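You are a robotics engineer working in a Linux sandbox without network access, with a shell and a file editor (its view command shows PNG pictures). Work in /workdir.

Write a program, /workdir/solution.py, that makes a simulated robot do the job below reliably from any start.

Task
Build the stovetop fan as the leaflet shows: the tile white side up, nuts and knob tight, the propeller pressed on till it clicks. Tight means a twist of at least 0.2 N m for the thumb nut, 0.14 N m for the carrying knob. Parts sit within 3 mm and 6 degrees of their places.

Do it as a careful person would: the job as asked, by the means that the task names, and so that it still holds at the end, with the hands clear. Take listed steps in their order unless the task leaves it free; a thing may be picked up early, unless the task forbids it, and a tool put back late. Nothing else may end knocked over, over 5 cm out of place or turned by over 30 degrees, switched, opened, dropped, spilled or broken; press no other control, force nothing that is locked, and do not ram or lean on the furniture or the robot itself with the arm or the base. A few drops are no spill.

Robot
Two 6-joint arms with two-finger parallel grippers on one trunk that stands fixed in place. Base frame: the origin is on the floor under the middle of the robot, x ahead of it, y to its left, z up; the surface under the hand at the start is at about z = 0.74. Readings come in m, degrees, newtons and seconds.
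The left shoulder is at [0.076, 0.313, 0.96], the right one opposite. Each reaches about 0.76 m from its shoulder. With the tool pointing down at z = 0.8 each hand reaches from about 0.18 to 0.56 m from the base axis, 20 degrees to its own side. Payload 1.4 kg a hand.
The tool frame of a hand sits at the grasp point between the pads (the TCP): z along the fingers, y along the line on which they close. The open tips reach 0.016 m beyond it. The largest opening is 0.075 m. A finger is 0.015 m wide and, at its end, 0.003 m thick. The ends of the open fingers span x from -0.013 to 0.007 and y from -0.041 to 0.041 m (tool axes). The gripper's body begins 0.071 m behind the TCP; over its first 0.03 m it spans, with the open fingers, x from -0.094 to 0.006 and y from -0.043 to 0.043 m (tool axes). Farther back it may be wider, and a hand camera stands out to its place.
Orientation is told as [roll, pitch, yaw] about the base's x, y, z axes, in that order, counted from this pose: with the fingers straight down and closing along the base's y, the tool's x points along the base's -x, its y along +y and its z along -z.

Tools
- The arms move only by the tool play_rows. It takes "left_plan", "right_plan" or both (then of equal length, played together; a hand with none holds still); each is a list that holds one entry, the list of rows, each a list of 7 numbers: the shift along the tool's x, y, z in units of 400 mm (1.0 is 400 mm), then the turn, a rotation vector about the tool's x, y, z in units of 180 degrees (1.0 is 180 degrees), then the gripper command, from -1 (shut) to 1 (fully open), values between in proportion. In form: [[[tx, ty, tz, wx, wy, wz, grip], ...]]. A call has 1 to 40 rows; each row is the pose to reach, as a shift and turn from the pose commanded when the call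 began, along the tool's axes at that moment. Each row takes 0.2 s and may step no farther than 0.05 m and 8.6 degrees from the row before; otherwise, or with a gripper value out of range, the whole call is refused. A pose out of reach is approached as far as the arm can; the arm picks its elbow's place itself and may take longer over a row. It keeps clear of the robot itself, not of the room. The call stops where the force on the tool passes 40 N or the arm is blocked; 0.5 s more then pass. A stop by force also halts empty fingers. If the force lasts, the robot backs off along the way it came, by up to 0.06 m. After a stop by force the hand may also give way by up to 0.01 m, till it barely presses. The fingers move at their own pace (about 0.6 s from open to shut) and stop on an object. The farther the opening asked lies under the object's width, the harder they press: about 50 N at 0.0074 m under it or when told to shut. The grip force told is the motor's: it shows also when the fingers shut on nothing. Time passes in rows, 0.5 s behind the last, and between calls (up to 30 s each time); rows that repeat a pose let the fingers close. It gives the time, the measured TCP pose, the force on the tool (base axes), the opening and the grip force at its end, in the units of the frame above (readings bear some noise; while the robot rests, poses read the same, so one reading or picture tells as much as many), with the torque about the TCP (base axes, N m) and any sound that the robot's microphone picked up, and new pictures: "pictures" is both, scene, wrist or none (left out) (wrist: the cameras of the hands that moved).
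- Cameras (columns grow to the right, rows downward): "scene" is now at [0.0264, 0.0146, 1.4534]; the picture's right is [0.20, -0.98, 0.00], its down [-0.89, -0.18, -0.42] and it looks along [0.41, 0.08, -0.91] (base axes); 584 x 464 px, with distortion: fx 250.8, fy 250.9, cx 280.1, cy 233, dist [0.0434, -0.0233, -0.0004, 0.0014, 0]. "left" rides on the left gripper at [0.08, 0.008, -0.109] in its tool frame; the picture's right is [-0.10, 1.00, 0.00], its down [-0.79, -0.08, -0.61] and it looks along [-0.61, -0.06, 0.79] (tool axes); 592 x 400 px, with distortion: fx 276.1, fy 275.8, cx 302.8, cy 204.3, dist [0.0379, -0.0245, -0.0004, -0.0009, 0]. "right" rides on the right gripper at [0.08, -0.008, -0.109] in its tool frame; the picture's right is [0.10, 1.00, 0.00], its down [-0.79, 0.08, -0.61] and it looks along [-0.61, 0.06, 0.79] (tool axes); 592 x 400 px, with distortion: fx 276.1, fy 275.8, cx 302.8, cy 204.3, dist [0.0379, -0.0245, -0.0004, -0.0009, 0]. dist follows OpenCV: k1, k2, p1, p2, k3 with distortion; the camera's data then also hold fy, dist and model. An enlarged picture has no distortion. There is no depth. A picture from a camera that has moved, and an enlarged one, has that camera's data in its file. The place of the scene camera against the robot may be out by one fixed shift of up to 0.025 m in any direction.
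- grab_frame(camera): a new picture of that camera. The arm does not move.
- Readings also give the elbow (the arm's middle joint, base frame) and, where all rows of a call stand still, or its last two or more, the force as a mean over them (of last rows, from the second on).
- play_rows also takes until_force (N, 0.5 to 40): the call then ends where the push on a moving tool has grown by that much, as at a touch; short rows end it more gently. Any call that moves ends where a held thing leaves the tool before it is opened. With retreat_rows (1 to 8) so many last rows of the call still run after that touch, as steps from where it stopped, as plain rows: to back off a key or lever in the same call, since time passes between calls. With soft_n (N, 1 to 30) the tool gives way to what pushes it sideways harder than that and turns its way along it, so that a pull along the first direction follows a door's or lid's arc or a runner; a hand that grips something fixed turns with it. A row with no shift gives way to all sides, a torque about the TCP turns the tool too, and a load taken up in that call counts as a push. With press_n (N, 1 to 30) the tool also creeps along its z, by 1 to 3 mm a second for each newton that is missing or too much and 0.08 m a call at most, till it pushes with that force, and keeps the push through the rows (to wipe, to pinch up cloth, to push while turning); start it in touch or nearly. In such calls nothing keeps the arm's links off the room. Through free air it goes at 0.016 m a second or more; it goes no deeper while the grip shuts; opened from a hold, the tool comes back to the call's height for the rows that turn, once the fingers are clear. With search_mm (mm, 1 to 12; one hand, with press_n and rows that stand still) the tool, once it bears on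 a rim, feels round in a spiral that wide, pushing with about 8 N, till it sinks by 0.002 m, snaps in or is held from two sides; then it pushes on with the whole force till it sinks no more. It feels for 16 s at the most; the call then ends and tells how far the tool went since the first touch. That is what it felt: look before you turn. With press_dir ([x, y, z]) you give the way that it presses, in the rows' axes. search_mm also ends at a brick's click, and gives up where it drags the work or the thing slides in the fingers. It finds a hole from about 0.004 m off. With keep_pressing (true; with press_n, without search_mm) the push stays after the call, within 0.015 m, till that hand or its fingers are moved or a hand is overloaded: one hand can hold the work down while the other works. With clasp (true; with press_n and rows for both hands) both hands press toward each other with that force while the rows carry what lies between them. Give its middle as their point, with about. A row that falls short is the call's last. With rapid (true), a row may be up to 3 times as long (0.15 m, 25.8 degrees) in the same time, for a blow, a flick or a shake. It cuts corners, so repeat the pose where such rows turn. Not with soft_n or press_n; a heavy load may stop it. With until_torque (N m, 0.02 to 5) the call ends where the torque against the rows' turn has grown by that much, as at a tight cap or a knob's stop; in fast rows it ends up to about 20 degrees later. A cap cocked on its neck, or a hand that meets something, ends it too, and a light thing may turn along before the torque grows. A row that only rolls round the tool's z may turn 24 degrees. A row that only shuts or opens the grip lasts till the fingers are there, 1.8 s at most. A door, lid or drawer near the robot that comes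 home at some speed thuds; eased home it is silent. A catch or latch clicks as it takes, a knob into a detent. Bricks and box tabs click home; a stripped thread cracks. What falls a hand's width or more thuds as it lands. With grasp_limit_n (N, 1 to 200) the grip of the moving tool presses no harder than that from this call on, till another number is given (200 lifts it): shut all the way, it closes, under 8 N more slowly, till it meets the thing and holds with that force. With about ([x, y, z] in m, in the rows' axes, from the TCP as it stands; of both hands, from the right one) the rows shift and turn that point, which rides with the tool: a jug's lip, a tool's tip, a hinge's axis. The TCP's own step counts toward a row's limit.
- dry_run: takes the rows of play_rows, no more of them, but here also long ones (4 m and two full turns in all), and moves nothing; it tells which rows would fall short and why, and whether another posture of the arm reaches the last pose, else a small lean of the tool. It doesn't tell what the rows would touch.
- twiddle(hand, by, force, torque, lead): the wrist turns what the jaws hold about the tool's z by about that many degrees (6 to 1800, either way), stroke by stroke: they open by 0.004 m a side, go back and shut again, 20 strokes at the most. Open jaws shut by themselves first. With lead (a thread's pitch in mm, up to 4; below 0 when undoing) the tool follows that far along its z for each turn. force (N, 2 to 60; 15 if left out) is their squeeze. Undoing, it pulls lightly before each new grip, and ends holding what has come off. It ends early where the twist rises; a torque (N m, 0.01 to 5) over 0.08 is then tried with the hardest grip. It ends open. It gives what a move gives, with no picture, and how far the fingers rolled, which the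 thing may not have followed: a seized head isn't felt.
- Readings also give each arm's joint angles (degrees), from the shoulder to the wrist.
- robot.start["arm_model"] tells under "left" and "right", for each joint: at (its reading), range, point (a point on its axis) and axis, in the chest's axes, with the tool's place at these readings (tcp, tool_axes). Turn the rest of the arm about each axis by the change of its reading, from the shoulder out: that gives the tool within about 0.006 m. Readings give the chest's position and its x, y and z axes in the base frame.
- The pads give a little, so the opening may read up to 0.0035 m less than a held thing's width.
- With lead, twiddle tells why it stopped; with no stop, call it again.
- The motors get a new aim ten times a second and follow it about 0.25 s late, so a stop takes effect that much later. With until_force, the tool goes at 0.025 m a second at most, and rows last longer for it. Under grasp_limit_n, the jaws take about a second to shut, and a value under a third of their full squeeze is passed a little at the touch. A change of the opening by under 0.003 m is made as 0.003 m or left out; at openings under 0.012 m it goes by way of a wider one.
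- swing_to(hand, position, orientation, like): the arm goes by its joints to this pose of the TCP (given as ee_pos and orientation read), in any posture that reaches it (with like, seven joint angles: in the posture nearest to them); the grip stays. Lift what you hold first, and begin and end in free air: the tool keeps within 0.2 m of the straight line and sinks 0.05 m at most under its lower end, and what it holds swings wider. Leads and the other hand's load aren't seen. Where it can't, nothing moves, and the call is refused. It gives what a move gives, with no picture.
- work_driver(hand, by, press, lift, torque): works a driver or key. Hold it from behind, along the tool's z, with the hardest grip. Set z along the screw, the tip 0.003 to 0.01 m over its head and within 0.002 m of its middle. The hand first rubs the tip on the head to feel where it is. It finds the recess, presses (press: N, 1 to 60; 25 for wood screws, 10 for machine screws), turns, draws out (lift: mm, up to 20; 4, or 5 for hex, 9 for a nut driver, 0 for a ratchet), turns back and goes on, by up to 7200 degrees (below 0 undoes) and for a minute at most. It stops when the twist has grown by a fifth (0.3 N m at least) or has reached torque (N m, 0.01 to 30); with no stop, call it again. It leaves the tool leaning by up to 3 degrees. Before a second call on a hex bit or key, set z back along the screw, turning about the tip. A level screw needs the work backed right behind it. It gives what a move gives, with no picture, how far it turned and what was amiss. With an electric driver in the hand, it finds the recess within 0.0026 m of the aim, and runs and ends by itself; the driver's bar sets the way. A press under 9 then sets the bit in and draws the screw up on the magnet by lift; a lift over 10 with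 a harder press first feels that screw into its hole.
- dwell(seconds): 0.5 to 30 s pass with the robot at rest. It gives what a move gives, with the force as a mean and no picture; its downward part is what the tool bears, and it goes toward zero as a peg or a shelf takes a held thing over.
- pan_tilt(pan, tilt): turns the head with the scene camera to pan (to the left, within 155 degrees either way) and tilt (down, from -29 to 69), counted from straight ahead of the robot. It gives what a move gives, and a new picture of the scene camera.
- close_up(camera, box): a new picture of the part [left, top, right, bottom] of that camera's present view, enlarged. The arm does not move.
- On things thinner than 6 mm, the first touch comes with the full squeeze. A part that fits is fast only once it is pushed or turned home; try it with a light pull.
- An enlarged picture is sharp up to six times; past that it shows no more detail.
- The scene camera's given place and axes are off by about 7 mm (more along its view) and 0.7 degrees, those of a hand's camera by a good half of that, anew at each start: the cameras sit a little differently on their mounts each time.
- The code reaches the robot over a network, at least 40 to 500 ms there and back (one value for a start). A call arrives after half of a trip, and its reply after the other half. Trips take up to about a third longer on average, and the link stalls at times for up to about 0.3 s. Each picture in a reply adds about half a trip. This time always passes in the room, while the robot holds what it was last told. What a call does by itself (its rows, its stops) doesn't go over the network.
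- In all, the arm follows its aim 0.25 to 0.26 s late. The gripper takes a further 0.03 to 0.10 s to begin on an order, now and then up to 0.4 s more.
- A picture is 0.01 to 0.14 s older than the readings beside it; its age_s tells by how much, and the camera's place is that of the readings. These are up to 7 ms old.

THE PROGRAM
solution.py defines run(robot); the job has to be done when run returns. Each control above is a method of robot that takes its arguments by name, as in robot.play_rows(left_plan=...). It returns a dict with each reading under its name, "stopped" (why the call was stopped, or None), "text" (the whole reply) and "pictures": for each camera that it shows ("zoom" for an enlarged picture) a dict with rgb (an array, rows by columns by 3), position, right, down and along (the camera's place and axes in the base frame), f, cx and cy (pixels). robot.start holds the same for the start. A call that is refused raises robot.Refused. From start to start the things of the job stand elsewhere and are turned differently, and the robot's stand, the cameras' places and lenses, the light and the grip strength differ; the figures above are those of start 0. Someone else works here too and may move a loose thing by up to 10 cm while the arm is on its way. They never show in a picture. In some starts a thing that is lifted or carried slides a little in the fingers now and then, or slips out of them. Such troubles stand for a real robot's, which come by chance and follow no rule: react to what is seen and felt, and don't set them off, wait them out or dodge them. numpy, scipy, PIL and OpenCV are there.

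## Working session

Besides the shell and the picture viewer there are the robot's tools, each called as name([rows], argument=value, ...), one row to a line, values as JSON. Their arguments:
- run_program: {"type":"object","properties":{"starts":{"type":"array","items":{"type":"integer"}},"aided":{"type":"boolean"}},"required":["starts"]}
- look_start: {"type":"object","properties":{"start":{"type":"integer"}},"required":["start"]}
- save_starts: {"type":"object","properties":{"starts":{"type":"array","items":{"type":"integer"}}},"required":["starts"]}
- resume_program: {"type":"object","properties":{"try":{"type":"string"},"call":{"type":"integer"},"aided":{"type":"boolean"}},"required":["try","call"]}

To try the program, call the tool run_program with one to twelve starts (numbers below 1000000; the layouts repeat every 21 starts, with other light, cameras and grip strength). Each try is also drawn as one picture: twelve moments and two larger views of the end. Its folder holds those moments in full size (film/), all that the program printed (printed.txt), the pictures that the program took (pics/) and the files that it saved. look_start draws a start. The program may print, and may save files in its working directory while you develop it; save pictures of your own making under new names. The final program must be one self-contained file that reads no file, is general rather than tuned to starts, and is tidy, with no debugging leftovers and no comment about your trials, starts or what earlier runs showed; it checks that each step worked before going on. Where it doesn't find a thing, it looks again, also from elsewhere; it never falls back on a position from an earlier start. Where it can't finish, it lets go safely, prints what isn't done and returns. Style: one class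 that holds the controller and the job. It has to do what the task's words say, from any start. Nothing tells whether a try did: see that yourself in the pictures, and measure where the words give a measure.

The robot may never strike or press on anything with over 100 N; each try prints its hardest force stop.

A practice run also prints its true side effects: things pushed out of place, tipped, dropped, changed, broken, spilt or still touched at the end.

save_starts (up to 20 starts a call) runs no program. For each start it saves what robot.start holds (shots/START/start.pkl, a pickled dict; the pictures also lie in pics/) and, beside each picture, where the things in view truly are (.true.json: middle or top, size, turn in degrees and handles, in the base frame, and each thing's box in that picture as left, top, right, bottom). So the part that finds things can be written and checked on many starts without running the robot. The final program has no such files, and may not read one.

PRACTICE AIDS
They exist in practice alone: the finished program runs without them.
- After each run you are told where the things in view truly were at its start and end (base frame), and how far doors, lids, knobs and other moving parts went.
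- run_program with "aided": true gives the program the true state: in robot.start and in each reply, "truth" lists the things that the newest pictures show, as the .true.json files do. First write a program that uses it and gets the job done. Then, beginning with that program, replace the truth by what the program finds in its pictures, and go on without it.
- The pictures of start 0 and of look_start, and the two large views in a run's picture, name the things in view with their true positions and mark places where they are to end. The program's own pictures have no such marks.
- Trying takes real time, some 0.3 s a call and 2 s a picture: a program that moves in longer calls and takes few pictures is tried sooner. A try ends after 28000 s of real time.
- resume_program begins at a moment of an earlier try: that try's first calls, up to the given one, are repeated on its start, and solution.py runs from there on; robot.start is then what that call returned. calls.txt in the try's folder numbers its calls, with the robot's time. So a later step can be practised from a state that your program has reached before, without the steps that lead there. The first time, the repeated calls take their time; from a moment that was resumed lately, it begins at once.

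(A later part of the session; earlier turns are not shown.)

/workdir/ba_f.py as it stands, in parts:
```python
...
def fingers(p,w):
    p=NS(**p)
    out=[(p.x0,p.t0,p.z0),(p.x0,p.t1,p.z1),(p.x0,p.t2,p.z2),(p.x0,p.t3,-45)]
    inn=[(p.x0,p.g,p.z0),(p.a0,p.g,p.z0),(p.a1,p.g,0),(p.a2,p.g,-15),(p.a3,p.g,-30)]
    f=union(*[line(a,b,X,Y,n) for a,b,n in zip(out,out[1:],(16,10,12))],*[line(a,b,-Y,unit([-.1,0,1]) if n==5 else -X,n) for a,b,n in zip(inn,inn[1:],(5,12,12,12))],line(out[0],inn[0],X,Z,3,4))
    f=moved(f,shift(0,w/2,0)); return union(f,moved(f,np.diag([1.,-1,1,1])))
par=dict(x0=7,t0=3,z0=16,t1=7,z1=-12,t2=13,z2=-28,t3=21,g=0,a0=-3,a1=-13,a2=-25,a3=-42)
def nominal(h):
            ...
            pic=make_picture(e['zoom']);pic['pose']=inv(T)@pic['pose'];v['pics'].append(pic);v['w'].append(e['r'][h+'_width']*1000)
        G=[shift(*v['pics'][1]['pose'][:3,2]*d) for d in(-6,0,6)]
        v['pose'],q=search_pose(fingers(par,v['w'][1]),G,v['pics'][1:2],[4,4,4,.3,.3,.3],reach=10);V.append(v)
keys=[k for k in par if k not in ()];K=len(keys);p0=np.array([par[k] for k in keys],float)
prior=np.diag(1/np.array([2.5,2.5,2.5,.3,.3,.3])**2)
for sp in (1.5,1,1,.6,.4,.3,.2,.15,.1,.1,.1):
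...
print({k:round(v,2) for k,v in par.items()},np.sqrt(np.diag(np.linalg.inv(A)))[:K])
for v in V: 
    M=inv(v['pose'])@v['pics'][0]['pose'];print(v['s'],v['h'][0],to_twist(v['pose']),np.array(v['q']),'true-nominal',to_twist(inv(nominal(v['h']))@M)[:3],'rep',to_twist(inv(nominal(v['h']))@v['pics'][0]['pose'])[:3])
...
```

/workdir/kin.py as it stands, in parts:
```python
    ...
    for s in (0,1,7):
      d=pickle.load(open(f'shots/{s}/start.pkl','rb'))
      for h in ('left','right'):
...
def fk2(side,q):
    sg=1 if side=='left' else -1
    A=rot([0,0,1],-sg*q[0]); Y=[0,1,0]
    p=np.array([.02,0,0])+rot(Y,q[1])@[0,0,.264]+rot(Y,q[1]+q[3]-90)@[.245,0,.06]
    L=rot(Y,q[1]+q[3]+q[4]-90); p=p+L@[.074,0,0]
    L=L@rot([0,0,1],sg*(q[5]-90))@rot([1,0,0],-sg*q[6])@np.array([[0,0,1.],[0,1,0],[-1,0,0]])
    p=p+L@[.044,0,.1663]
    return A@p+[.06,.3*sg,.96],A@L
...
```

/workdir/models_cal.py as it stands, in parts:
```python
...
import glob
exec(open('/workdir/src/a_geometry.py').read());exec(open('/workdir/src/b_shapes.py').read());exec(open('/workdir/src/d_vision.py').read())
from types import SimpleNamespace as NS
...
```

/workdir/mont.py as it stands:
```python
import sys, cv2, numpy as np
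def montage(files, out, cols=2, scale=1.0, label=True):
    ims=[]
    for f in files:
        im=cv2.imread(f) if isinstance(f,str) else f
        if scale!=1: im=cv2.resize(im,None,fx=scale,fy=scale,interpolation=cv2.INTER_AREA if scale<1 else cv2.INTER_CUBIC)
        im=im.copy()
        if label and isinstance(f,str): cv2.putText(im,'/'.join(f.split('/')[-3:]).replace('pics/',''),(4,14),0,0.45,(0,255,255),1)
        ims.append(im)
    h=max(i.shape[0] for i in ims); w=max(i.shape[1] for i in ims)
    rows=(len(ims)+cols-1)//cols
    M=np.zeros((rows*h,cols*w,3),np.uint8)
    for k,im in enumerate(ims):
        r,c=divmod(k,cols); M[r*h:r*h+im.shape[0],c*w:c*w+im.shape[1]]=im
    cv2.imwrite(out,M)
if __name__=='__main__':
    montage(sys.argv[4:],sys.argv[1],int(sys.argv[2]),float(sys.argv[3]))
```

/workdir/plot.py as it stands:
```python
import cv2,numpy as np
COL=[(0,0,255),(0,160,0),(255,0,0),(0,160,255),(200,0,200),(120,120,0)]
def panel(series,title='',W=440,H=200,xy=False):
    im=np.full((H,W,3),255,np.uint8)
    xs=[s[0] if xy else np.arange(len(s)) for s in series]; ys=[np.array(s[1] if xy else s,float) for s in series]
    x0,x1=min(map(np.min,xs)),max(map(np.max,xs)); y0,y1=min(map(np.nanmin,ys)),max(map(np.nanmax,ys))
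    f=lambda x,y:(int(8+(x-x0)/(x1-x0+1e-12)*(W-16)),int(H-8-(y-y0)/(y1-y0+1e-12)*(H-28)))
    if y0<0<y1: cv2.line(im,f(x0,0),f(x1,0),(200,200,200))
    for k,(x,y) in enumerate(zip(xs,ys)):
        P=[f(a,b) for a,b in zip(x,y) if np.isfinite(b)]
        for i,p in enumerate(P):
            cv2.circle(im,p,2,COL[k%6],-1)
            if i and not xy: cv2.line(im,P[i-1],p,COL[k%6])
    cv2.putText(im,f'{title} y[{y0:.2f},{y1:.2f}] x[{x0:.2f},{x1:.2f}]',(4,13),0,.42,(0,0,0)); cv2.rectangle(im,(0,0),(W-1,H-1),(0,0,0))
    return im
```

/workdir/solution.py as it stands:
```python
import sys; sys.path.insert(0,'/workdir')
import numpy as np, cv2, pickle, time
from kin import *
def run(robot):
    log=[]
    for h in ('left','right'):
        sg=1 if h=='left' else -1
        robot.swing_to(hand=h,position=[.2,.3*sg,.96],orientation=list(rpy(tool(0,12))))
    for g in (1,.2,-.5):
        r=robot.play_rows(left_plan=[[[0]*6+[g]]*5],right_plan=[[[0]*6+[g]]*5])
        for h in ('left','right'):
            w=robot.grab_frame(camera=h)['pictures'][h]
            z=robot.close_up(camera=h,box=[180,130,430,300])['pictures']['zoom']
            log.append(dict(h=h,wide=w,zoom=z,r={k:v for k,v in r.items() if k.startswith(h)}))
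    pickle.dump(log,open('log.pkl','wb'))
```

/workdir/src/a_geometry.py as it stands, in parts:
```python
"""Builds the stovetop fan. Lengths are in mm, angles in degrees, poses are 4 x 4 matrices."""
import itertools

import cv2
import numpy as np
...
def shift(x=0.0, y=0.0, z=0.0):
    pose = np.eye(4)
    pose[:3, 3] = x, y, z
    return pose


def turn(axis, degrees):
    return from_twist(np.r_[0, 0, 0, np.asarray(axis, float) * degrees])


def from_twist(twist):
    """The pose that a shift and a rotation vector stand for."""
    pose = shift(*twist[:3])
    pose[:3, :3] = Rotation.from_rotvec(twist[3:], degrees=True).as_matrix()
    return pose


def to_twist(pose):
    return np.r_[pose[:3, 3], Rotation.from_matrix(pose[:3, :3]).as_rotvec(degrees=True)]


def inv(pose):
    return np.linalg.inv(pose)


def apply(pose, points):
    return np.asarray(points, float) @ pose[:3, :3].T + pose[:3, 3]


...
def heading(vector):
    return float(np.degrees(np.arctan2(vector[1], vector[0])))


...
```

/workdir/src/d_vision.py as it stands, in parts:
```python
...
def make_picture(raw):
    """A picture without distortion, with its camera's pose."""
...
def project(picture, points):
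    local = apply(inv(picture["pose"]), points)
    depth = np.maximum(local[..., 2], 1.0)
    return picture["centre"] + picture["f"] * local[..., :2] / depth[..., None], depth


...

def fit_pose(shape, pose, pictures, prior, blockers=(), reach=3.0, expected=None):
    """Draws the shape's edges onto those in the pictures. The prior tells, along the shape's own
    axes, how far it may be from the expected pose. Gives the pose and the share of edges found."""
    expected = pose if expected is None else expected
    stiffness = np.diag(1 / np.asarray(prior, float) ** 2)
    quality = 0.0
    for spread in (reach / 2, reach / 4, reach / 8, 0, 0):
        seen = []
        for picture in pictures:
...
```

View /workdir/tmp/m.png

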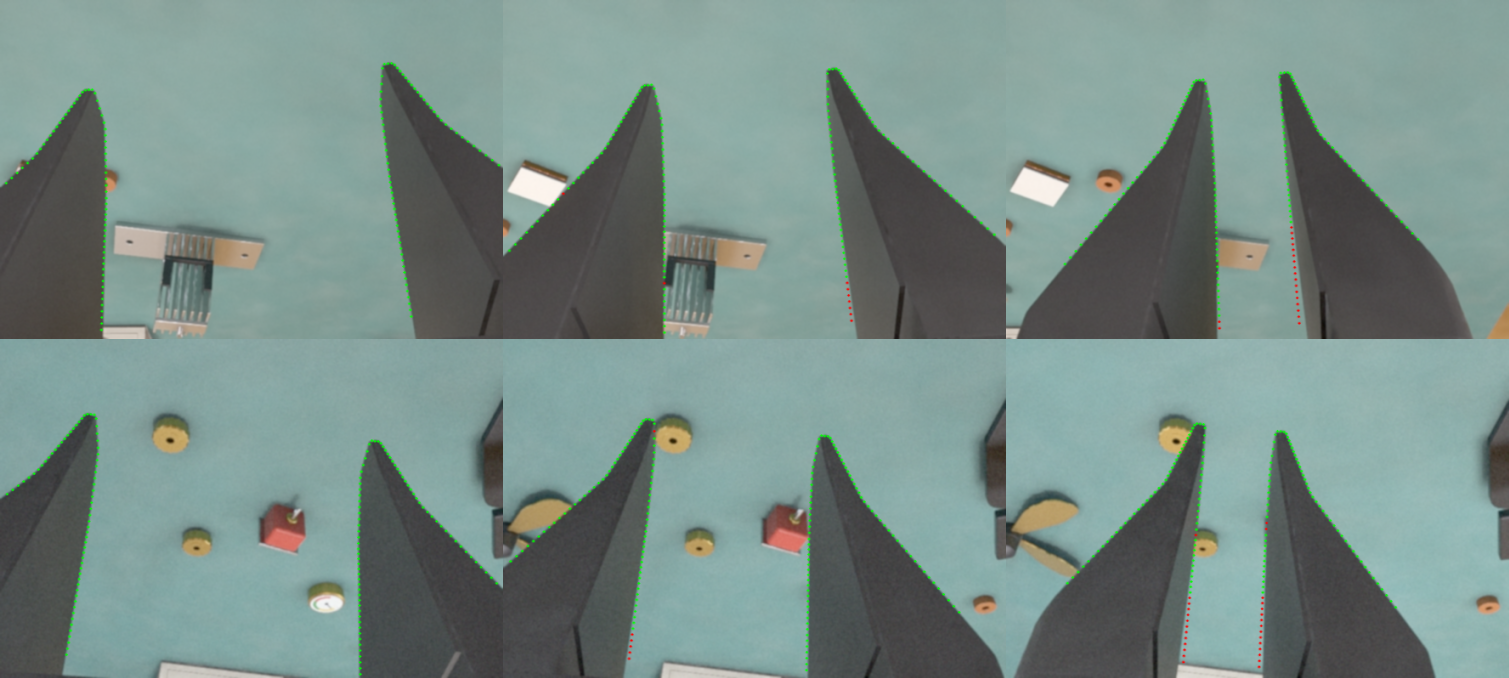

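```bash
cd /workdir; sed -i 's/(p.a1,p.g,0),(p.a2,p.g,-15),(p.a3,p.g,-30)/(p.a1,p.g1,0),(p.a2,p.g2,-15),(p.a3,p.g3,-30)/; s/g=0,a0=-3/g=0,g1=.3,g2=.6,g3=1,a0=-3/; s/for d in(-6,0,6)/for d in(-12,-6,0,6,12)/; s/\[2.5,2.5,2.5,.3,.3,.3\]/[4,2.5,5,.3,.3,.3]/' ba_f.py; sed -i 's/^for v in V: $/for v in V[:4]: /' ba_f.py; python3 ba_f.py | sed 's/np.float64//g'
```

```text
{'x0': (7.03), 't0': (2.82), 'z0': (15.87), 't1': (7.64), 'z1': (-11.18), 't2': (14.4), 'z2': (-27.47), 't3': (21.72), 'g': (0.01), 'g1': (0.1), 'g2': (1.1), 'g3': (1.97), 'a0': (-4.29), 'a1': (-18.42), 'a2': (-32.21), 'a3': (-45.62)} [0.1  0.02 0.1  0.04 0.16 1.12 2.69 0.07 0.02 0.02 0.03 0.05 0.17 0.22 0.23 0.37]
0 l [-0.87 -0.75 -2.91 -0.04  0.03 -0.25] [0.9  0.89 0.87] true-nominal [ 1.31 -2.32  1.07] rep [ 0.22  0.28 -0.66]
0 r [ 10.98  -3.01 -10.5    0.4    0.16  -0.01] [0.91 0.88 0.86] true-nominal [ 0.46  0.89 15.54] rep [-0.82 -1.15  0.39]
1 l [ 1.14 -2.08 -1.67  0.45  0.03  0.21] [0.92 0.9  0.88] true-nominal [ 1.   -0.06  1.18] rep [-0.04  0.19 -0.7 ]
1 r [-5.31 -3.63  4.49 -0.11 -0.07  0.54] [0.92 0.91 0.9 ] true-nominal [ 3.48 -2.2  -6.59] rep [-0.05 -1.21 -0.01]
mean [ 0.79 -0.13 -1.81 -0.01 -0.08  0.09]
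```

```bash
cd /workdir; cat > t.py <<'E'
from models_cal import *; import pickle
from mont import montage
V=pickle.load(open('tmp/V.pkl','rb'))
from collections import Counter
print(Counter(v['name'] for v in V), V[0].keys())
ims=[]
for n in ('propeller','motor','knob','nut','thermometer'):
    vs=[v for v in V if v['name']==n]
    print(n,[[int(p['f']) for p in v['pics']] for v in vs])
    for v in vs[:3 if n!='propeller' else 4]:
        p=v['pics'][0]; ims.append(cv2.resize((255*(np.clip(p['image'][:,:,::-1],0,255)/255.)**.7).astype(np.uint8),(400,400*p['size'][1]//p['size'][0])))
montage(ims,'tmp/m.png',4)
E
python3 t.py
```

```text
Counter({'block': 15, 'foot': 13, 'motor': 6, 'tile': 2, 'spacer': 2, 'nut': 2, 'thermometer': 1, 'knob': 1}) dict_keys(['name', 'run', 'h', 'pics', 'truth', 'pose', 'q'])
propeller []
motor [[881, 276], [881, 276], [881, 276], [881, 276], [881, 276], [881, 276]]
knob [[944, 276]]
nut [[1100, 276], [1100, 276]]
thermometer [[944, 276]]
```

View /workdir/tmp/m.png

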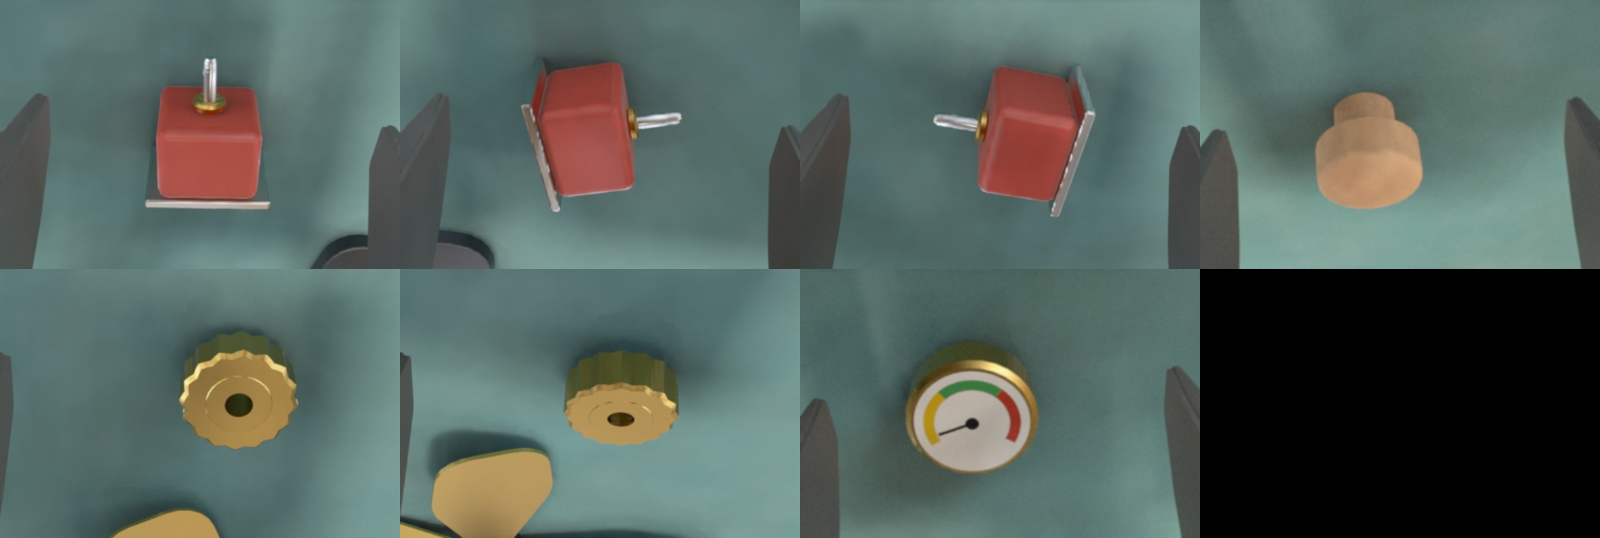

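```bash
cd /workdir; python3 - <<'E'
s=open('src/a_geometry.py').read()
s=s.replace("pose[:3, :3] = Rotation.from_rotvec(twist[3:], degrees=True).as_matrix()","pose[:3, :3] = cv2.Rodrigues(np.radians(twist[3:]))[0]")
s=s.replace("import itertools\n","import itertools\nfrom types import SimpleNamespace\n")
open('src/a_geometry.py','w').write(s)
E
cat > src/e_arms.py <<'E'
# ---------------------------------------------------------------- the arms

SIDES = {"left": 1, "right": -1}
LOWEST = np.array([-145, -85, 5, -84, 6, -112])
HIGHEST = np.array([170, 115, 170, 84, 174, 112])
PLAY = np.array([.4, 1.2, 1.0, .8, .8, .7])    # how far each joint trails its command, by friction
DOWN = turn(Y, 180)
OPEN = 75.0


def shoulder(side):
    return np.array([60, 300 * SIDES[side], 960.0])


def links(side, q):
    """The poses of upper arm, forearm, wrist, hand and tool at these joint angles."""
    sign = SIDES[side]
    upper = shift(*shoulder(side)) @ turn(Z, -sign * q[0]) @ shift(20) @ turn(Y, q[1])
    fore = upper @ shift(z=264) @ turn(Y, q[2] - 90)
    wrist = fore @ shift(245, 0, 60) @ turn(Y, q[3])
    hand = wrist @ shift(74) @ turn(Z, sign * (q[4] - 90))
    return upper, fore, wrist, hand, hand @ turn(X, -sign * q[5]) @ turn(Y, 90) @ shift(44, 0, 166.3)


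def forward(side, q):
    return links(side, q)[-1]


def inverse(side, tool):
    """The joint angles for a pose of the tool; a pose too far away gives a straight elbow."""
    sign = SIDES[side]
    hand = apply(tool, [-44, 0, -166.3]) - shoulder(side)
    axes = turn(Z, -heading(hand)) @ tool
    pitch = heading([axes[0, 2], -axes[2, 2]])
    swing = np.degrees(np.arcsin(np.clip(axes[1, 2], -1, 1)))
    roll = heading((turn(Z, -swing) @ turn(Y, -pitch) @ axes)[1:3, 1])
    out = np.hypot(*hand[:2]) - 20 - 74 * np.cos(np.radians(pitch))
    up = hand[2] + 74 * np.sin(np.radians(pitch))
    upper, fore = 264, np.hypot(245, 60)
    bend = np.arccos(np.clip((out ** 2 + up ** 2 - upper ** 2 - fore ** 2) / (2 * upper * fore), -1, 1))
    lean = heading([up, out]) - heading([upper + fore * np.cos(bend), fore * np.sin(bend)])
    elbow = np.degrees(bend) + heading([245, 60])
    return np.array([-sign * heading(hand), lean, elbow, pitch - lean - elbow + 90, 90 + sign * swing, -sign * roll])


def joint_margin(q):
    """How many degrees the joints are from their limits, a stretched elbow included."""
    return min(np.min(q - LOWEST), np.min(HIGHEST - q), q[2] - 24)


def pointing(azimuth, tilt, lean=0.0):
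    """A tool that points down, tilted toward the azimuth, with its camera on the other side."""
    return turn(Z, azimuth) @ turn(Y, -tilt) @ turn(X, lean) @ DOWN


def read_pose(reply, side):
    pose = shift(*np.asarray(reply[side + "_ee_pos"]) * 1000)
    pose[:3, :3] = Rotation.from_euler("xyz", reply[side + "_orientation"], degrees=True).as_matrix()
    return pose @ DOWN
E
cat > dev_servo.py <<'E'
import pickle
def run(robot):
    side='right';rng=np.random.default_rng(0);log=[]
    T=shift(310,0,900)@pointing(50,0)
    r=robot.swing_to(hand=side,position=list(T[:3,3]/1000),orientation=list(Rotation.from_matrix((T@DOWN)[:3,:3]).as_euler('xyz',degrees=True)))
    aim=inverse(side,T);q=inverse(side,read_pose(r,side))
    def play(cmds):
        nonlocal aim,q
        A=inv(forward(side,aim));rows=[list(to_twist(A@forward(side,c))/[400,400,400,180,180,180])+[1] for c in cmds]
        r=robot.play_rows(right_plan=[rows]);q0=q;q=inverse(side,read_pose(r,side));
        log.append(dict(aim0=aim,q0=q0,cmds=np.array(cmds),q=q,F=r['right_ft_force'],M=r['right_wrist_torque'],t=r['time'],tag=tag));aim=cmds[-1];return r
    q00=q.copy()
    for hold,relax in ((3,0),(6,0),(3,1),(6,1)):
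      for k in range(24):
        size=(3,1,.4,.15)[k%4]
        tag=(hold,relax,size)
        e=size*rng.choice([-1,1],6)*rng.uniform(.7,1.3,6)
        if size==3: e=np.abs(e)*np.sign(q00-q)
        c=q+e+PLAY*np.sign(e);n=3 if size==3 else 1
        cm=[q+e*(i+1)/n+PLAY*np.sign(e) for i in range(n)]
        if True: cm=[(aim+cm[0])/2]+cm
        play(cm+[c]*(hold-1)+([q+e]*1 if relax else []))
        if k%4==1: tag=('wait',relax,0);play([aim]*3)
    pickle.dump(log,open('log.pkl','wb'))
E
cat > mk.sh <<'E'
#!/bin/bash
cd /workdir; python3 - "$@" <<'P'
import sys,glob
parts=[open(f).read().rstrip('\n') for f in sorted(glob.glob('src/*.py'))]
out=''
for p in parts: out+=('' if not out else '\n\n' if p.startswith('    ') else '\n\n\n')+p
open('built.py','w').write(out+'\n')
for f in sys.argv[1:]: out+='\n\n\n'+open(f).read()
open('solution.py','w').write(out.rstrip('\n')+'\n')
P
E
chmod +x mk.sh; ./mk.sh dev_servo.py; python3 -c "
from built import *
import kin
for s in SIDES:
  q=np.array([20,10,100,50,70,30.]);T=forward(s,q);print(inverse(s,T),T[:3,3],kin.fk2(s,np.insert(q,2,0))[0], np.abs(T[:3,:3]-kin.fk2(s,np.insert(q,2,0))[1]).max())
"
```

```text
[ 20.  10. 100.  50.  70.  30.] [368.9139573  105.03626464 970.22996541] [0.36891396 0.10503626 0.97022997] 3.3306690738754696e-16
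[ 20.  10. 100.  50.  70.  30.] [ 368.9139573  -105.03626464  970.22996541] [ 0.36891396 -0.10503626  0.97022997] 3.3306690738754696e-16
```

run_program(starts=[1,8])

```text
start 1: the program ran to its end; ended at 237 s after 121 calls; force stops 0; side effects: none; picture: runs/009_start1/film.png
truly, at the start (base frame, m): fan foot middle [0.314, -0.025, 0.791], turned -60.0 degrees; round thermometer middle [0.57, -0.135, 0.747], turned -151.0 degrees; thermo tile middle [0.479, 0.093, 0.745], turned -38.0 degrees; finned block middle [0.587, 0.217, 0.79], turned -105.0 degrees; fan motor middle [0.453, -0.207, 0.755], turned -101.0 degrees; insulating spacer middle [0.545, 0.029, 0.745], turned 3.0 degrees; insulating spacer middle [0.477, 0.157, 0.745], turned 69.0 degrees; thumb nut middle [0.508, -0.279, 0.747], turned -176.0 degrees; thumb nut middle [0.381, -0.318, 0.747], turned 40.0 degrees; carrying knob middle [0.672, -0.027, 0.754], turned -23.0 degrees; propeller middle [0.539, -0.455, 0.755], turned 47.0 degrees
truly, at the end (base frame, m): fan foot middle [0.314, -0.025, 0.791], turned -60.0 degrees; round thermometer middle [0.57, -0.135, 0.747], turned -151.0 degrees; thermo tile middle [0.479, 0.093, 0.745], turned -38.0 degrees; finned block middle [0.587, 0.217, 0.79], turned -105.0 degrees; insulating spacer middle [0.545, 0.029, 0.745], turned 3.0 degrees; insulating spacer middle [0.477, 0.157, 0.745], turned 69.0 degrees; carrying knob middle [0.672, -0.027, 0.754], turned -23.0 degrees; propeller middle [0.539, -0.455, 0.755], turned 47.0 degrees

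start 8: the program ran to its end; ended at 213 s after 121 calls; force stops 0; side effects: none; picture: runs/009_start8/film.png
truly, at the start (base frame, m): fan foot middle [0.461, 0.035, 0.791], turned -168.0 degrees; round thermometer middle [0.45, 0.301, 0.747], turned 53.0 degrees; thermo tile middle [0.619, -0.054, 0.745], turned -114.0 degrees; finned block middle [0.741, 0.372, 0.79], turned -10.0 degrees; fan motor middle [0.458, -0.14, 0.755], turned -108.0 degrees; insulating spacer middle [0.474, 0.208, 0.745], turned -70.0 degrees; insulating spacer middle [0.596, 0.293, 0.745], turned 28.0 degrees; thumb nut middle [0.548, -0.119, 0.747], turned 11.0 degrees; thumb nut middle [0.323, -0.047, 0.747], turned -25.0 degrees; carrying knob middle [0.545, 0.391, 0.754], turned 33.0 degrees; propeller middle [0.578, -0.266, 0.755], turned 1.0 degrees
truly, at the end (base frame, m): fan foot middle [0.461, 0.035, 0.791], turned -168.0 degrees; round thermometer middle [0.45, 0.301, 0.747], turned 53.0 degrees; thermo tile middle [0.619, -0.054, 0.745], turned -114.0 degrees; finned block middle [0.741, 0.372, 0.79], turned -10.0 degrees; fan motor middle [0.458, -0.14, 0.755], turned -108.0 degrees; insulating spacer middle [0.474, 0.208, 0.745], turned -70.0 degrees; insulating spacer middle [0.596, 0.293, 0.745], turned 28.0 degrees; thumb nut middle [0.548, -0.119, 0.747], turned 11.0 degrees; thumb nut middle [0.323, -0.047, 0.747], turned -25.0 degrees; carrying knob middle [0.545, 0.391, 0.754], turned 33.0 degrees
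```

```bash
cd /workdir; cat > t.py <<'E'
from built import *; import pickle,sys
np.set_printoptions(precision=2,suppress=True,linewidth=200)
for run in sys.argv[1:]:
    L=pickle.load(open(f'runs/{run}/log.pkl','rb'));D={};print(run,'dt/call',np.median(np.diff([l['t'] for l in L])))
    for l in L:
        if l['tag'][0]=='wait': D.setdefault(l['tag'],[]).append(np.abs(l['q']-l['q0']));continue
        c=l['cmds'][-2];sg=np.sign(c-l['q0']);D.setdefault(l['tag'],[]).append((c-l['q'])*sg)
    for k,v in D.items(): print(k,np.mean(v,0),'sd',np.std(v,0))
E
python3 t.py 009_start1 009_start8
```

```text
009_start1 dt/call 1.9000000000000057
(3, 0, 3) [0.27 1.26 0.91 0.37 0.63 0.66] sd [0.15 0.64 0.46 0.33 0.29 0.31]
(3, 0, 1) [0.28 1.52 0.96 0.53 0.72 0.87] sd [0.14 0.33 0.35 0.28 0.1  0.16]
('wait', 0, 0) [0.02 0.05 0.07 0.06 0.03 0.04] sd [0.03 0.03 0.04 0.04 0.06 0.03]
(3, 0, 0.4) [0.36 1.38 0.84 0.71 0.69 0.73] sd [0.08 0.11 0.33 0.13 0.16 0.16]
(3, 0, 0.15) [0.24 1.22 0.59 0.48 0.67 0.63] sd [0.1  0.07 0.4  0.19 0.13 0.1 ]
(6, 0, 3) [0.36 1.52 0.83 0.51 0.7  0.82] sd [0.15 0.34 0.47 0.25 0.12 0.2 ]
(6, 0, 1) [0.29 1.41 0.77 0.69 0.7  0.9 ] sd [0.06 0.29 0.61 0.35 0.12 0.07]
(6, 0, 0.4) [0.4  1.36 1.01 0.85 0.65 0.72] sd [0.07 0.24 0.54 0.24 0.07 0.13]
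(6, 0, 0.15) [0.27 1.24 0.9  0.56 0.65 0.66] sd [0.1  0.08 0.07 0.14 0.05 0.1 ]
(3, 1, 3) [0.39 1.7  0.69 0.93 0.88 0.89] sd [0.07 0.19 0.51 0.23 0.1  0.13]
(3, 1, 1) [0.53 1.64 0.72 0.88 0.88 0.95] sd [0.07 0.42 0.4  0.3  0.15 0.14]
('wait', 1, 0) [0.01 0.02 0.03 0.02 0.01 0.01] sd [0.01 0.02 0.03 0.03 0.03 0.01]
(3, 1, 0.4) [0.47 1.36 1.08 0.68 0.86 0.77] sd [0.11 0.29 0.33 0.26 0.09 0.12]
(3, 1, 0.15) [0.41 1.29 0.93 0.62 0.79 0.69] sd [0.06 0.11 0.24 0.21 0.08 0.08]
(6, 1, 3) [0.44 1.56 0.76 0.85 0.8  0.89] sd [0.07 0.17 0.31 0.19 0.11 0.13]
(6, 1, 1) [0.44 1.49 0.74 0.77 0.8  0.81] sd [0.08 0.36 0.15 0.24 0.1  0.09]
(6, 1, 0.4) [0.47 1.49 0.96 0.78 0.77 0.83] sd [0.04 0.13 0.42 0.31 0.11 0.09]
(6, 1, 0.15) [0.43 1.3  0.95 0.68 0.82 0.73] sd [0.05 0.04 0.24 0.14 0.11 0.12]
009_start8 dt/call 1.6999999999999886
(3, 0, 3) [0.3  1.23 0.56 0.53 0.54 0.61] sd [0.15 0.59 0.33 0.26 0.25 0.29]
(3, 0, 1) [0.34 1.51 0.97 0.69 0.64 0.71] sd [0.12 0.21 0.28 0.16 0.08 0.09]
('wait', 0, 0) [0.01 0.05 0.07 0.06 0.01 0.02] sd [0.01 0.03 0.03 0.04 0.03 0.03]
(3, 0, 0.4) [0.43 1.31 0.99 0.66 0.69 0.73] sd [0.07 0.14 0.2  0.17 0.09 0.14]
(3, 0, 0.15) [0.27 1.2  0.86 0.72 0.6  0.64] sd [0.11 0.06 0.06 0.12 0.12 0.1 ]
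(6, 0, 3) [0.41 1.65 0.88 0.83 0.58 0.69] sd [0.11 0.24 0.44 0.17 0.06 0.12]
(6, 0, 1) [0.37 1.55 1.02 0.85 0.7  0.81] sd [0.06 0.38 0.24 0.16 0.11 0.14]
(6, 0, 0.4) [0.44 1.34 0.91 0.66 0.63 0.68] sd [0.05 0.2  0.29 0.26 0.13 0.11]
(6, 0, 0.15) [0.3  1.29 0.9  0.59 0.65 0.65] sd [0.13 0.03 0.2  0.13 0.03 0.09]
(3, 1, 3) [0.43 1.55 0.89 0.76 0.79 0.83] sd [0.07 0.23 0.28 0.15 0.08 0.07]
(3, 1, 1) [0.43 1.58 0.98 0.94 0.91 0.84] sd [0.09 0.31 0.54 0.22 0.08 0.13]
('wait', 1, 0) [0.01 0.01 0.02 0.01 0.01 0.02] sd [0.02 0.01 0.02 0.01 0.03 0.03]
(3, 1, 0.4) [0.5  1.51 0.84 0.71 0.79 0.8 ] sd [0.12 0.08 0.37 0.24 0.05 0.08]
(3, 1, 0.15) [0.41 1.34 0.77 0.64 0.69 0.74] sd [0.05 0.05 0.36 0.24 0.09 0.1 ]
(6, 1, 3) [0.43 1.72 1.12 0.69 0.68 0.73] sd [0.09 0.44 0.28 0.19 0.08 0.09]
(6, 1, 1) [0.47 1.39 0.9  0.86 0.7  0.66] sd [0.12 0.41 0.15 0.15 0.1  0.16]
(6, 1, 0.4) [0.51 1.45 0.7  0.92 0.64 0.68] sd [0.05 0.19 0.19 0.15 0.1  0.12]
(6, 1, 0.15) [0.41 1.28 0.91 0.74 0.62 0.69] sd [0.03 0.04 0.29 0.19 0.08 0.12]
```

```bash
cd /workdir; cat > t.py <<'E'
from built import *; import pickle,sys
from plot import panel; from mont import montage
np.set_printoptions(precision=2,suppress=True,linewidth=200)
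ims=[]
for run in sys.argv[1:]:
    L=[l for l in pickle.load(open(f'runs/{run}/log.pkl','rb')) if l['tag'][0]!='wait']
    for j in (1,2,3):
        S=[]
        for hold,rel in ((3,0),(6,0),(3,1),(6,1)):
            M=[l for l in L if l['tag'][:2]==(hold,rel)]
            S.append(([l['cmds'][-2][j]-l['q0'][j] for l in M],[l['q'][j]-l['q0'][j]-(l['cmds'][-2][j]-l['q0'][j]) for l in M]))
        ims.append(panel(S,f'{run} J{j+1} q-cmd vs cmd-q0',500,330,True))
montage(ims,'tmp/m.png',3)
E
python3 t.py 009_start1 009_start8
```

```text
(no output)
```

View /workdir/tmp/m.png

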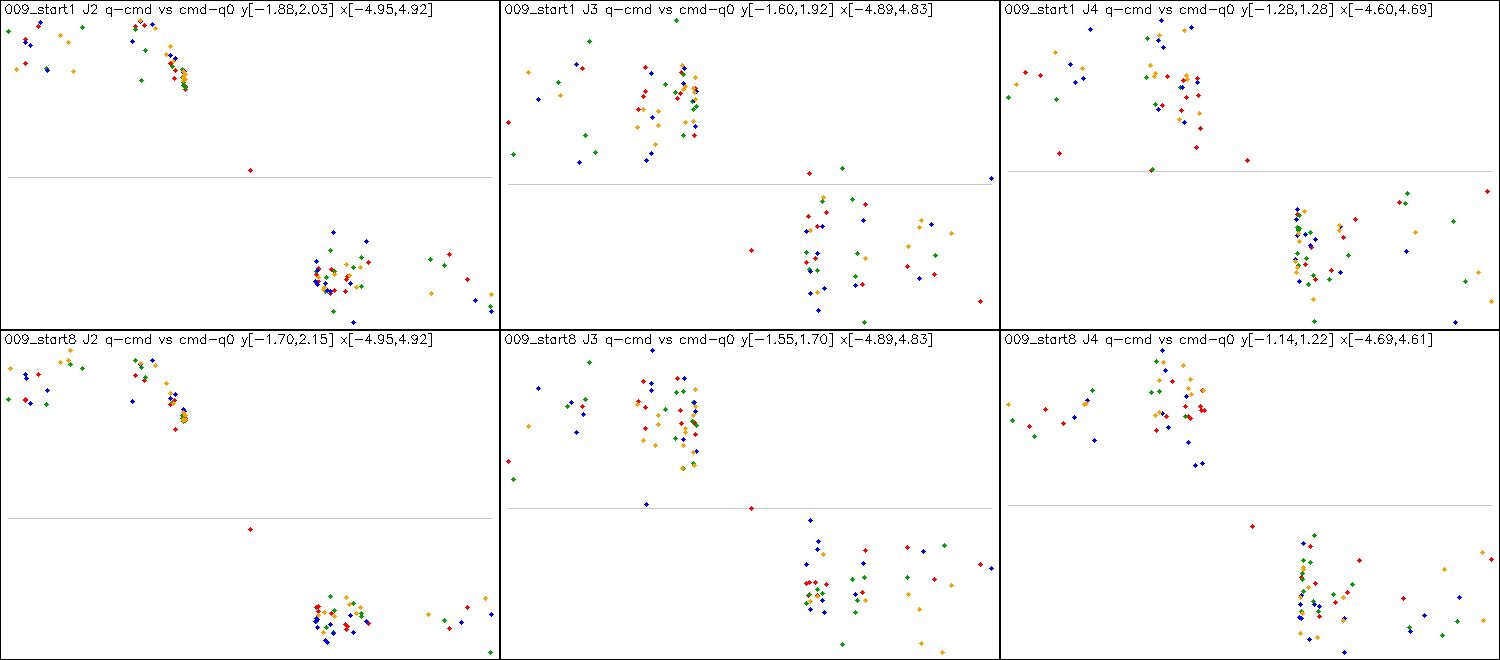

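```bash
cd /workdir; cat > t.py <<'E'
from built import *; import pickle,sys
np.set_printoptions(precision=2,suppress=True,linewidth=200)
for run in sys.argv[1:]:
  for rel in (0,1):
    L=[l for l in pickle.load(open(f'runs/{run}/log.pkl','rb'))[1:] if l['tag'][0]!='wait' and l['tag'][1]==rel]
    sg=np.array([np.sign(l['cmds'][-2]-l['q0']) for l in L]);jump=np.array([l['cmds'][-2]-l['aim0'] for l in L]);lag=np.array([l['cmds'][-2]-l['q'] for l in L])
    print(run,rel)
    for j in (1,2,3):
        A=np.c_[sg,np.ones(len(L))];x=np.linalg.lstsq(A,lag[:,j],rcond=None)[0];print('  J',j+1,x,'res',np.std(lag[:,j]-A@x).round(2))
L=pickle.load(open(f'runs/009_start8/log.pkl','rb'))
for l in L[60:85]: print(l['tag'],l['cmds'][-2]-l['q0'],l['q']-l['q0'],np.array(l['F']),np.array(l['M']))
E
python3 t.py 009_start1 009_start8
```

```text
009_start1 0
  J 2 [-0.03  1.41 -0.02  0.02  0.05 -0.01 -0.12] res 0.24
  J 3 [ 0.   -0.06  0.87  0.02 -0.09  0.08 -0.14] res 0.39
  J 4 [ 0.03  0.05 -0.02  0.59  0.1  -0.03  0.01] res 0.25
009_start1 1
  J 2 [-0.03  1.49  0.02  0.1   0.12 -0.02 -0.13] res 0.21
  J 3 [ 0.1  -0.    0.87 -0.09 -0.09 -0.02 -0.07] res 0.32
  J 4 [-0.07 -0.04 -0.01  0.78  0.05  0.01 -0.1 ] res 0.23
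009_start8 0
  J 2 [-0.06  1.43 -0.    0.04  0.06 -0.   -0.14] res 0.2
  J 3 [ 0.05 -0.03  0.88 -0.01 -0.05  0.01 -0.07] res 0.26
  J 4 [-0.   -0.01  0.    0.71  0.02 -0.01 -0.06] res 0.18
009_start8 1
  J 2 [-0.03  1.47 -0.03  0.1   0.04  0.02 -0.2 ] res 0.2
  J 3 [ 0.05 -0.11  0.95 -0.04  0.06 -0.02 -0.04] res 0.32
  J 4 [-0.04  0.06 -0.02  0.79 -0.05  0.02 -0.01] res 0.2
(3, 1, 3) [ 3.44 -4.13 -3.62  3.31  4.15 -4.05] [ 2.9  -2.5  -2.48  2.46  3.32 -3.18] [2.3 3.4 0.6] [-0.05  0.   -0.04]
(3, 1, 1) [-1.42 -2.4  -1.99  1.79 -1.65  1.49] [-0.85 -0.9  -0.29  0.64 -0.69  0.76] [ 0.3 -0.2 -0.1] [-0.01  0.02  0.01]
('wait', 1, 0) [-0.17 -0.3  -0.7   0.34 -0.17  0.04] [0. 0. 0. 0. 0. 0.] [-0.1  0.7  0.6] [-0.02 -0.03  0.  ]
(3, 1, 0.4) [-0.77  1.62  1.42  1.3  -1.17  1.02] [-0.2   0.27  0.43  0.52 -0.31  0.19] [0.  0.9 0.3] [-0.01  0.01 -0.01]
(3, 1, 0.15) [ 0.52  1.36  1.18  0.96 -0.92 -0.82] [ 0.09  0.08  0.09  0.26 -0.38 -0.11] [-0.5 -1.2 -0.5] [-0.01 -0.03  0.  ]
(3, 1, 3) [-2.64  4.29  3.45 -3.02  4.29  4.28] [-2.15  2.97  2.98 -2.51  3.58  3.55] [0.6 0.1 0.7] [ 0.    0.   -0.01]
(3, 1, 1) [ 1.32 -2.25 -2.02 -1.71 -1.88 -1.81] [ 0.95 -0.28 -0.75 -0.99 -1.13 -1.05] [ 0.2  0.  -0.3] [0.   0.   0.03]
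('wait', 1, 0) [-0.03 -0.77 -0.26  0.08  0.05 -0.05] [0. 0. 0. 0. 0. 0.] [ 0.4  0.9 -0.8] [ 0.03  0.   -0.04]
(3, 1, 0.4) [ 0.82  1.56 -1.35 -1.21 -1.23  1.13] [ 0.56 -0.01  0.05 -0.72 -0.4   0.46] [-1.2 -1.1 -0.7] [-0.01  0.01  0.02]
(3, 1, 0.15) [ 0.54 -1.38 -1.11  0.98  0.99  0.83] [ 0.14  0.02 -0.5   0.69  0.21  0.24] [-1.  -0.3 -0.9] [-0.01  0.    0.02]
(3, 1, 3) [-4.25  4.92  4.83  3.99 -3.83 -4.3 ] [-3.88  3.7   4.18  3.28 -3.14 -3.53] [-1.3 -1.4 -0.3] [-0.02  0.01 -0.01]
(3, 1, 1) [-1.36  2.36 -2.   -1.61 -1.68  1.74] [-0.89  1.06 -0.66 -1.   -0.68  0.89] [-0.2  0.2  0.1] [0. 0. 0.]
('wait', 1, 0) [-0.08  0.11 -0.34  0.19 -0.2   0.15] [ 0.   -0.01 -0.01  0.02  0.    0.  ] [0.4 0.5 0.2] [0.02 0.   0.  ]
(3, 1, 0.4) [-0.86 -1.63 -1.36 -1.25  1.2  -1.22] [-0.28 -0.09 -0.62 -0.4   0.49 -0.38] [ 1.8  1.6 -0.5] [-0.03  0.    0.01]
(3, 1, 0.15) [ 0.52  1.32 -1.14  0.95  0.92 -0.88] [ 0.21  0.01 -0.    0.07  0.2   0.01] [-0.6 -0.8 -0.2] [-0.01  0.01 -0.01]
(3, 1, 3) [ 3.57 -4.6  -3.37 -3.41  4.22  3.82] [ 3.24 -2.76 -2.36 -2.71  3.44  3.01] [ 0.   0.  -0.1] [ 0.01 -0.02  0.07]
(3, 1, 1) [ 1.28  2.04  2.09 -1.66  2.02 -1.56] [ 1.01  0.81  1.16 -0.6   1.12 -0.49] [-0.3 -0.2 -0.6] [-0.01 -0.01  0.  ]
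('wait', 1, 0) [-0.13  0.03 -0.07 -0.26  0.1  -0.38] [ 0.02  0.   -0.01  0.   -0.    0.02] [-0.4 -1.6 -0.5] [-0.01  0.01  0.  ]
(3, 1, 0.4) [0.89 1.52 1.32 1.11 1.1  1.11] [ 0.39 -0.04  0.88  0.06  0.31  0.19] [-1.7 -1.8 -0.5] [ 0.03 -0.04 -0.03]
(3, 1, 0.15) [ 0.54 -1.35 -1.12  0.94 -0.93 -0.83] [ 0.09  0.02 -0.09  0.17 -0.2  -0.01] [-0.8 -0.4 -0.6] [-0.01  0.03  0.06]
(3, 1, 3) [-3.6  -4.5  -4.29  3.05 -3.95 -4.12] [-3.18 -3.03 -3.    2.07 -3.05 -3.18] [ 1.7  1.5 -0.2] [-0.01  0.03 -0.02]
(3, 1, 1) [-1.15  2.09  2.26  1.78  2.04 -1.68] [-0.68  0.65  1.66  0.91  1.15 -0.98] [-1.5 -1.2 -1.6] [0.01 0.   0.  ]
('wait', 1, 0) [-0.07  0.24 -0.4   0.08  0.09  0.01] [ 0.01  0.02 -0.03  0.01 -0.    0.01] [-1.5 -2.7  0.2] [0.   0.01 0.  ]
(3, 1, 0.4) [-0.76  1.69  1.34 -1.08 -1.25  1.14] [-0.14  0.23  0.99 -0.77 -0.48  0.36] [-0.4 -0.1 -0.3] [-0.04 -0.02  0.01]
(3, 1, 0.15) [-0.52  1.37  1.11  0.92 -0.94  0.84] [-0.06 -0.02  0.5   0.05 -0.37  0.14] [-1.2 -0.5  0.4] [-0.02  0.02  0.01]
```

```bash
cd /workdir; cat > t.py <<'E'
from built import *; import pickle,sys
from plot import panel; from mont import montage
np.set_printoptions(precision=2,suppress=True,linewidth=200)
ims=[]
for run in sys.argv[1:]:
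    L=[l for l in pickle.load(open(f'runs/{run}/log.pkl','rb'))[1:] if l['tag'][0]!='wait']
    sg=np.array([np.sign(l['cmds'][-2]-l['q0']) for l in L]);lag=np.array([l['cmds'][-2]-l['q'] for l in L]);q=np.array([l['q'] for l in L])
    res=lag-sg*np.mean(lag*sg,0);print(np.corrcoef(res.T));print('autocorr',[np.corrcoef(res[1:,j],res[:-1,j])[0,1].round(2) for j in range(6)])
    for j in (1,2,3): ims.append(panel([(q[sg[:,j]==s,j],lag[sg[:,j]==s,j]) for s in(1,-1)],f'{run} J{j+1} lag vs q',500,300,True))
montage(ims,'tmp/m.png',3)
E
python3 t.py 009_start1 009_start8
```

```text
[[ 1.   -0.1   0.22 -0.22  0.16  0.37]
 [-0.1   1.   -0.52  0.39  0.06 -0.02]
 [ 0.22 -0.52  1.   -0.85 -0.11 -0.09]
 [-0.22  0.39 -0.85  1.    0.1   0.09]
 [ 0.16  0.06 -0.11  0.1   1.    0.13]
 [ 0.37 -0.02 -0.09  0.09  0.13  1.  ]]
autocorr [np.float64(0.34), np.float64(-0.15), np.float64(0.22), np.float64(0.3), np.float64(-0.18), np.float64(0.12)]
[[ 1.   -0.02  0.17 -0.18  0.17  0.24]
 [-0.02  1.   -0.4   0.32  0.   -0.11]
 [ 0.17 -0.4   1.   -0.84  0.04  0.04]
 [-0.18  0.32 -0.84  1.   -0.06 -0.02]
 [ 0.17  0.    0.04 -0.06  1.   -0.08]
 [ 0.24 -0.11  0.04 -0.02 -0.08  1.  ]]
autocorr [np.float64(0.23), np.float64(0.04), np.float64(0.12), np.float64(0.09), np.float64(0.08), np.float64(0.07)]
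```

View /workdir/tmp/m.png

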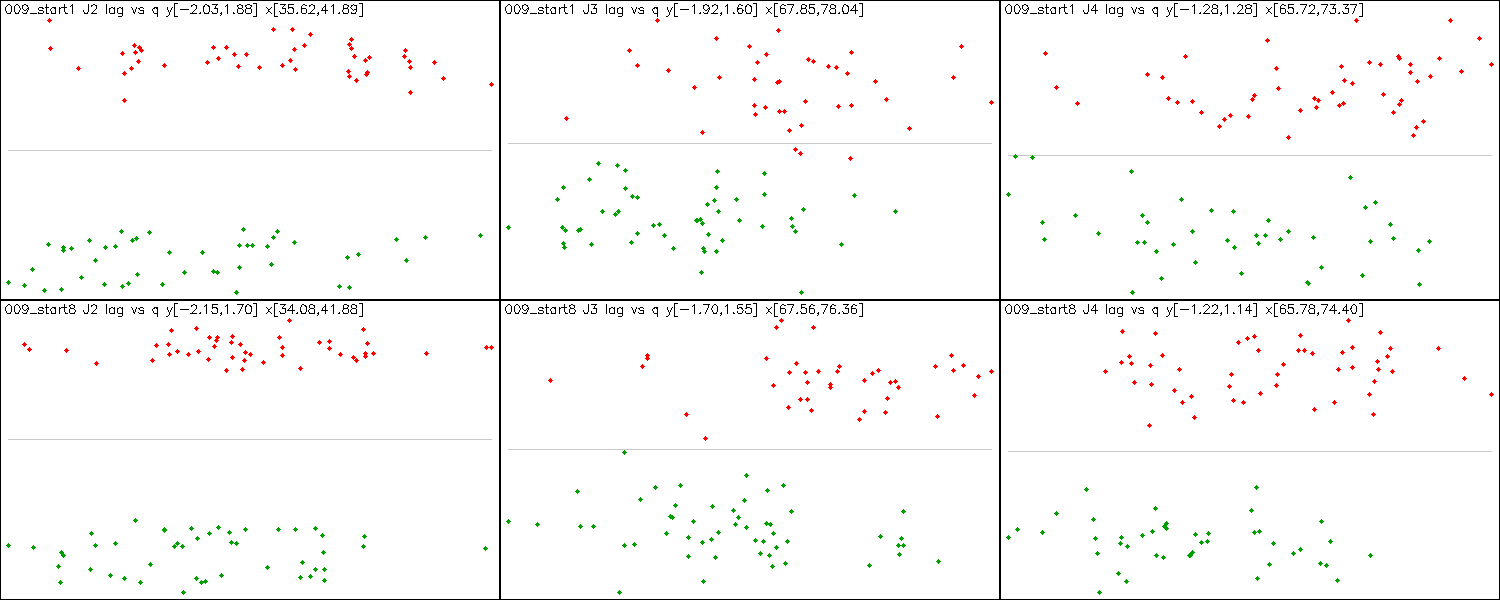

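```bash
cd /workdir; cat > t.py <<'E'
from built import *; import pickle,sys
np.set_printoptions(precision=3,suppress=True,linewidth=200)
L=pickle.load(open('runs/007_start1/log.pkl','rb'));print(type(L),len(L),L[0].keys(), L[0]['r'].keys() if 'r' in L[0] else '')
E=[];P=[]
for l in L:
    r=l.get('r',l)
    for s in SIDES:
        if s+'_joint angles' in r and s==l.get('h','right'):
            q=np.delete(r[s+'_joint angles'],2);T=read_pose(r,s);E.append(inverse(s,T)-q);P.append(to_twist(inv(forward(s,q))@T))
print(len(E),np.mean(E,0),np.std(E,0));print(np.mean(P,0),np.std(P,0))
E
python3 t.py
```

```text
<class 'list'> 180 dict_keys(['h', 'k', 'qc', 'r', 'wide', 'pic0', 'truth']) dict_keys(['stopped', 'time', 'left_ee_pos', 'left_orientation', 'left_ft_force', 'left_wrist_torque', 'left_width', 'left_grasp_force', 'left_joint angles', 'left_elbow', 'right_ee_pos', 'right_orientation', 'right_ft_force', 'right_wrist_torque', 'right_width', 'right_grasp_force', 'right_joint angles', 'right_elbow', "right joints allow a turn about the tool's z of", 'chest position', 'chest axes', 'head pan, tilt'])
180 [ 0.004 -0.002  0.005 -0.003  0.004  0.004] [0.039 0.051 0.065 0.059 0.041 0.043]
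[ 0.011 -0.007  0.002  0.001  0.001  0.004] [0.266 0.23  0.194 0.039 0.059 0.045]
```

```bash
cd /workdir; cat > t.py <<'E'
from built import *; import pickle,sys,json
from mont import montage
np.set_printoptions(precision=2,suppress=True,linewidth=200)
ims=[];allp={}
for s in range(21):
    d=pickle.load(open(f'shots/{s}/start.pkl','rb'));p=make_picture(d['pictures']['scene'])
    for t in json.load(open(f'shots/{s}/pics/000_scene.true.json'))['things']: allp.setdefault(t['name'],[]).append(t['centre'])
    x,y=np.mgrid[880:120:-2,700:-700:-2];u=project(p,np.stack([x,y,0*x+745],-1))[0].astype(np.float32)
    o=cv2.remap(p['image'],u,None,cv2.INTER_LINEAR);L=np.log(o+10);w=L[...,0]-(L[...,1]+L[...,2])/2
    m=np.median(w[90:300,130:570]);print(s,np.median(o[90:300,130:570].reshape(-1,3),0),round(float(m),2),round(float(np.std(w[90:300,130:570][w[90:300,130:570]<m+.1])),3),end=' | ')
    if s in(0,3,5,8,11,16): ims+= [o[:,:,::-1].astype(np.uint8),np.repeat(np.clip((w-m)*400+40,0,255).astype(np.uint8)[...,None],3,2)]
montage(ims,'tmp/m.png',4,.6)
print()
for k,v in allp.items(): print(k,len(v),np.min(v,0)[:2],np.max(v,0)[:2])
E
python3 t.py
```

```text
0 [74.9  99.09 85.82] -0.2 0.028 | 1 [105.17 142.57 131.57] -0.24 0.025 | 2 [ 72.36 103.56  94.89] -0.27 0.028 | 3 [107.02 143.93 128.9 ] -0.22 0.028 | 4 [ 94.88 129.85 117.66] -0.24 0.028 | 5 [ 96.06 137.86 132.81] -0.31 0.028 | 6 [ 83.43 116.37 106.38] -0.26 0.03 | 7 [75.01 99.08 88.23] -0.19 0.032 | 8 [70.37 96.96 93.83] -0.27 0.032 | 9 [ 85.07 124.25 118.16] -0.32 0.029 | 10 [ 86.22 117.78 110.84] -0.26 0.031 | 11 [ 78.02 105.97  99.51] -0.25 0.03 | 12 [ 99.57 138.98 134.86] -0.3 0.029 | 13 [ 97.71 130.11 119.58] -0.22 0.026 | 14 [106.39 131.85 116.49] -0.13 0.029 | 15 [ 97.1  130.82 120.71] -0.24 0.028 | 16 [ 93.41 124.17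 108.78] -0.21 0.029 | 17 [ 84.86 117.01 108.45] -0.26 0.027 | 18 [102.77 140.08 127.19] -0.24 0.027 | 19 [72.85 99.19 85.98] -0.21 0.029 | 20 [ 94.29 136.22 129.76] -0.32 0.034 | 
fan foot 21 [ 0.31 -0.14] [0.63 0.13]
round thermometer 21 [ 0.27 -0.19] [0.76 0.46]
thermo tile 21 [ 0.3 -0.1] [0.76 0.42]
finned block 21 [0.5  0.04] [0.74 0.4 ]
fan motor 21 [ 0.36 -0.24] [0.6  0.08]
insulating spacer 42 [ 0.28 -0.01] [0.7  0.46]
thumb nut 42 [ 0.28 -0.44] [0.7  0.16]
carrying knob 21 [ 0.34 -0.1 ] [0.75 0.5 ]
propeller 21 [ 0.48 -0.5 ] [ 0.73 -0.1 ]
```

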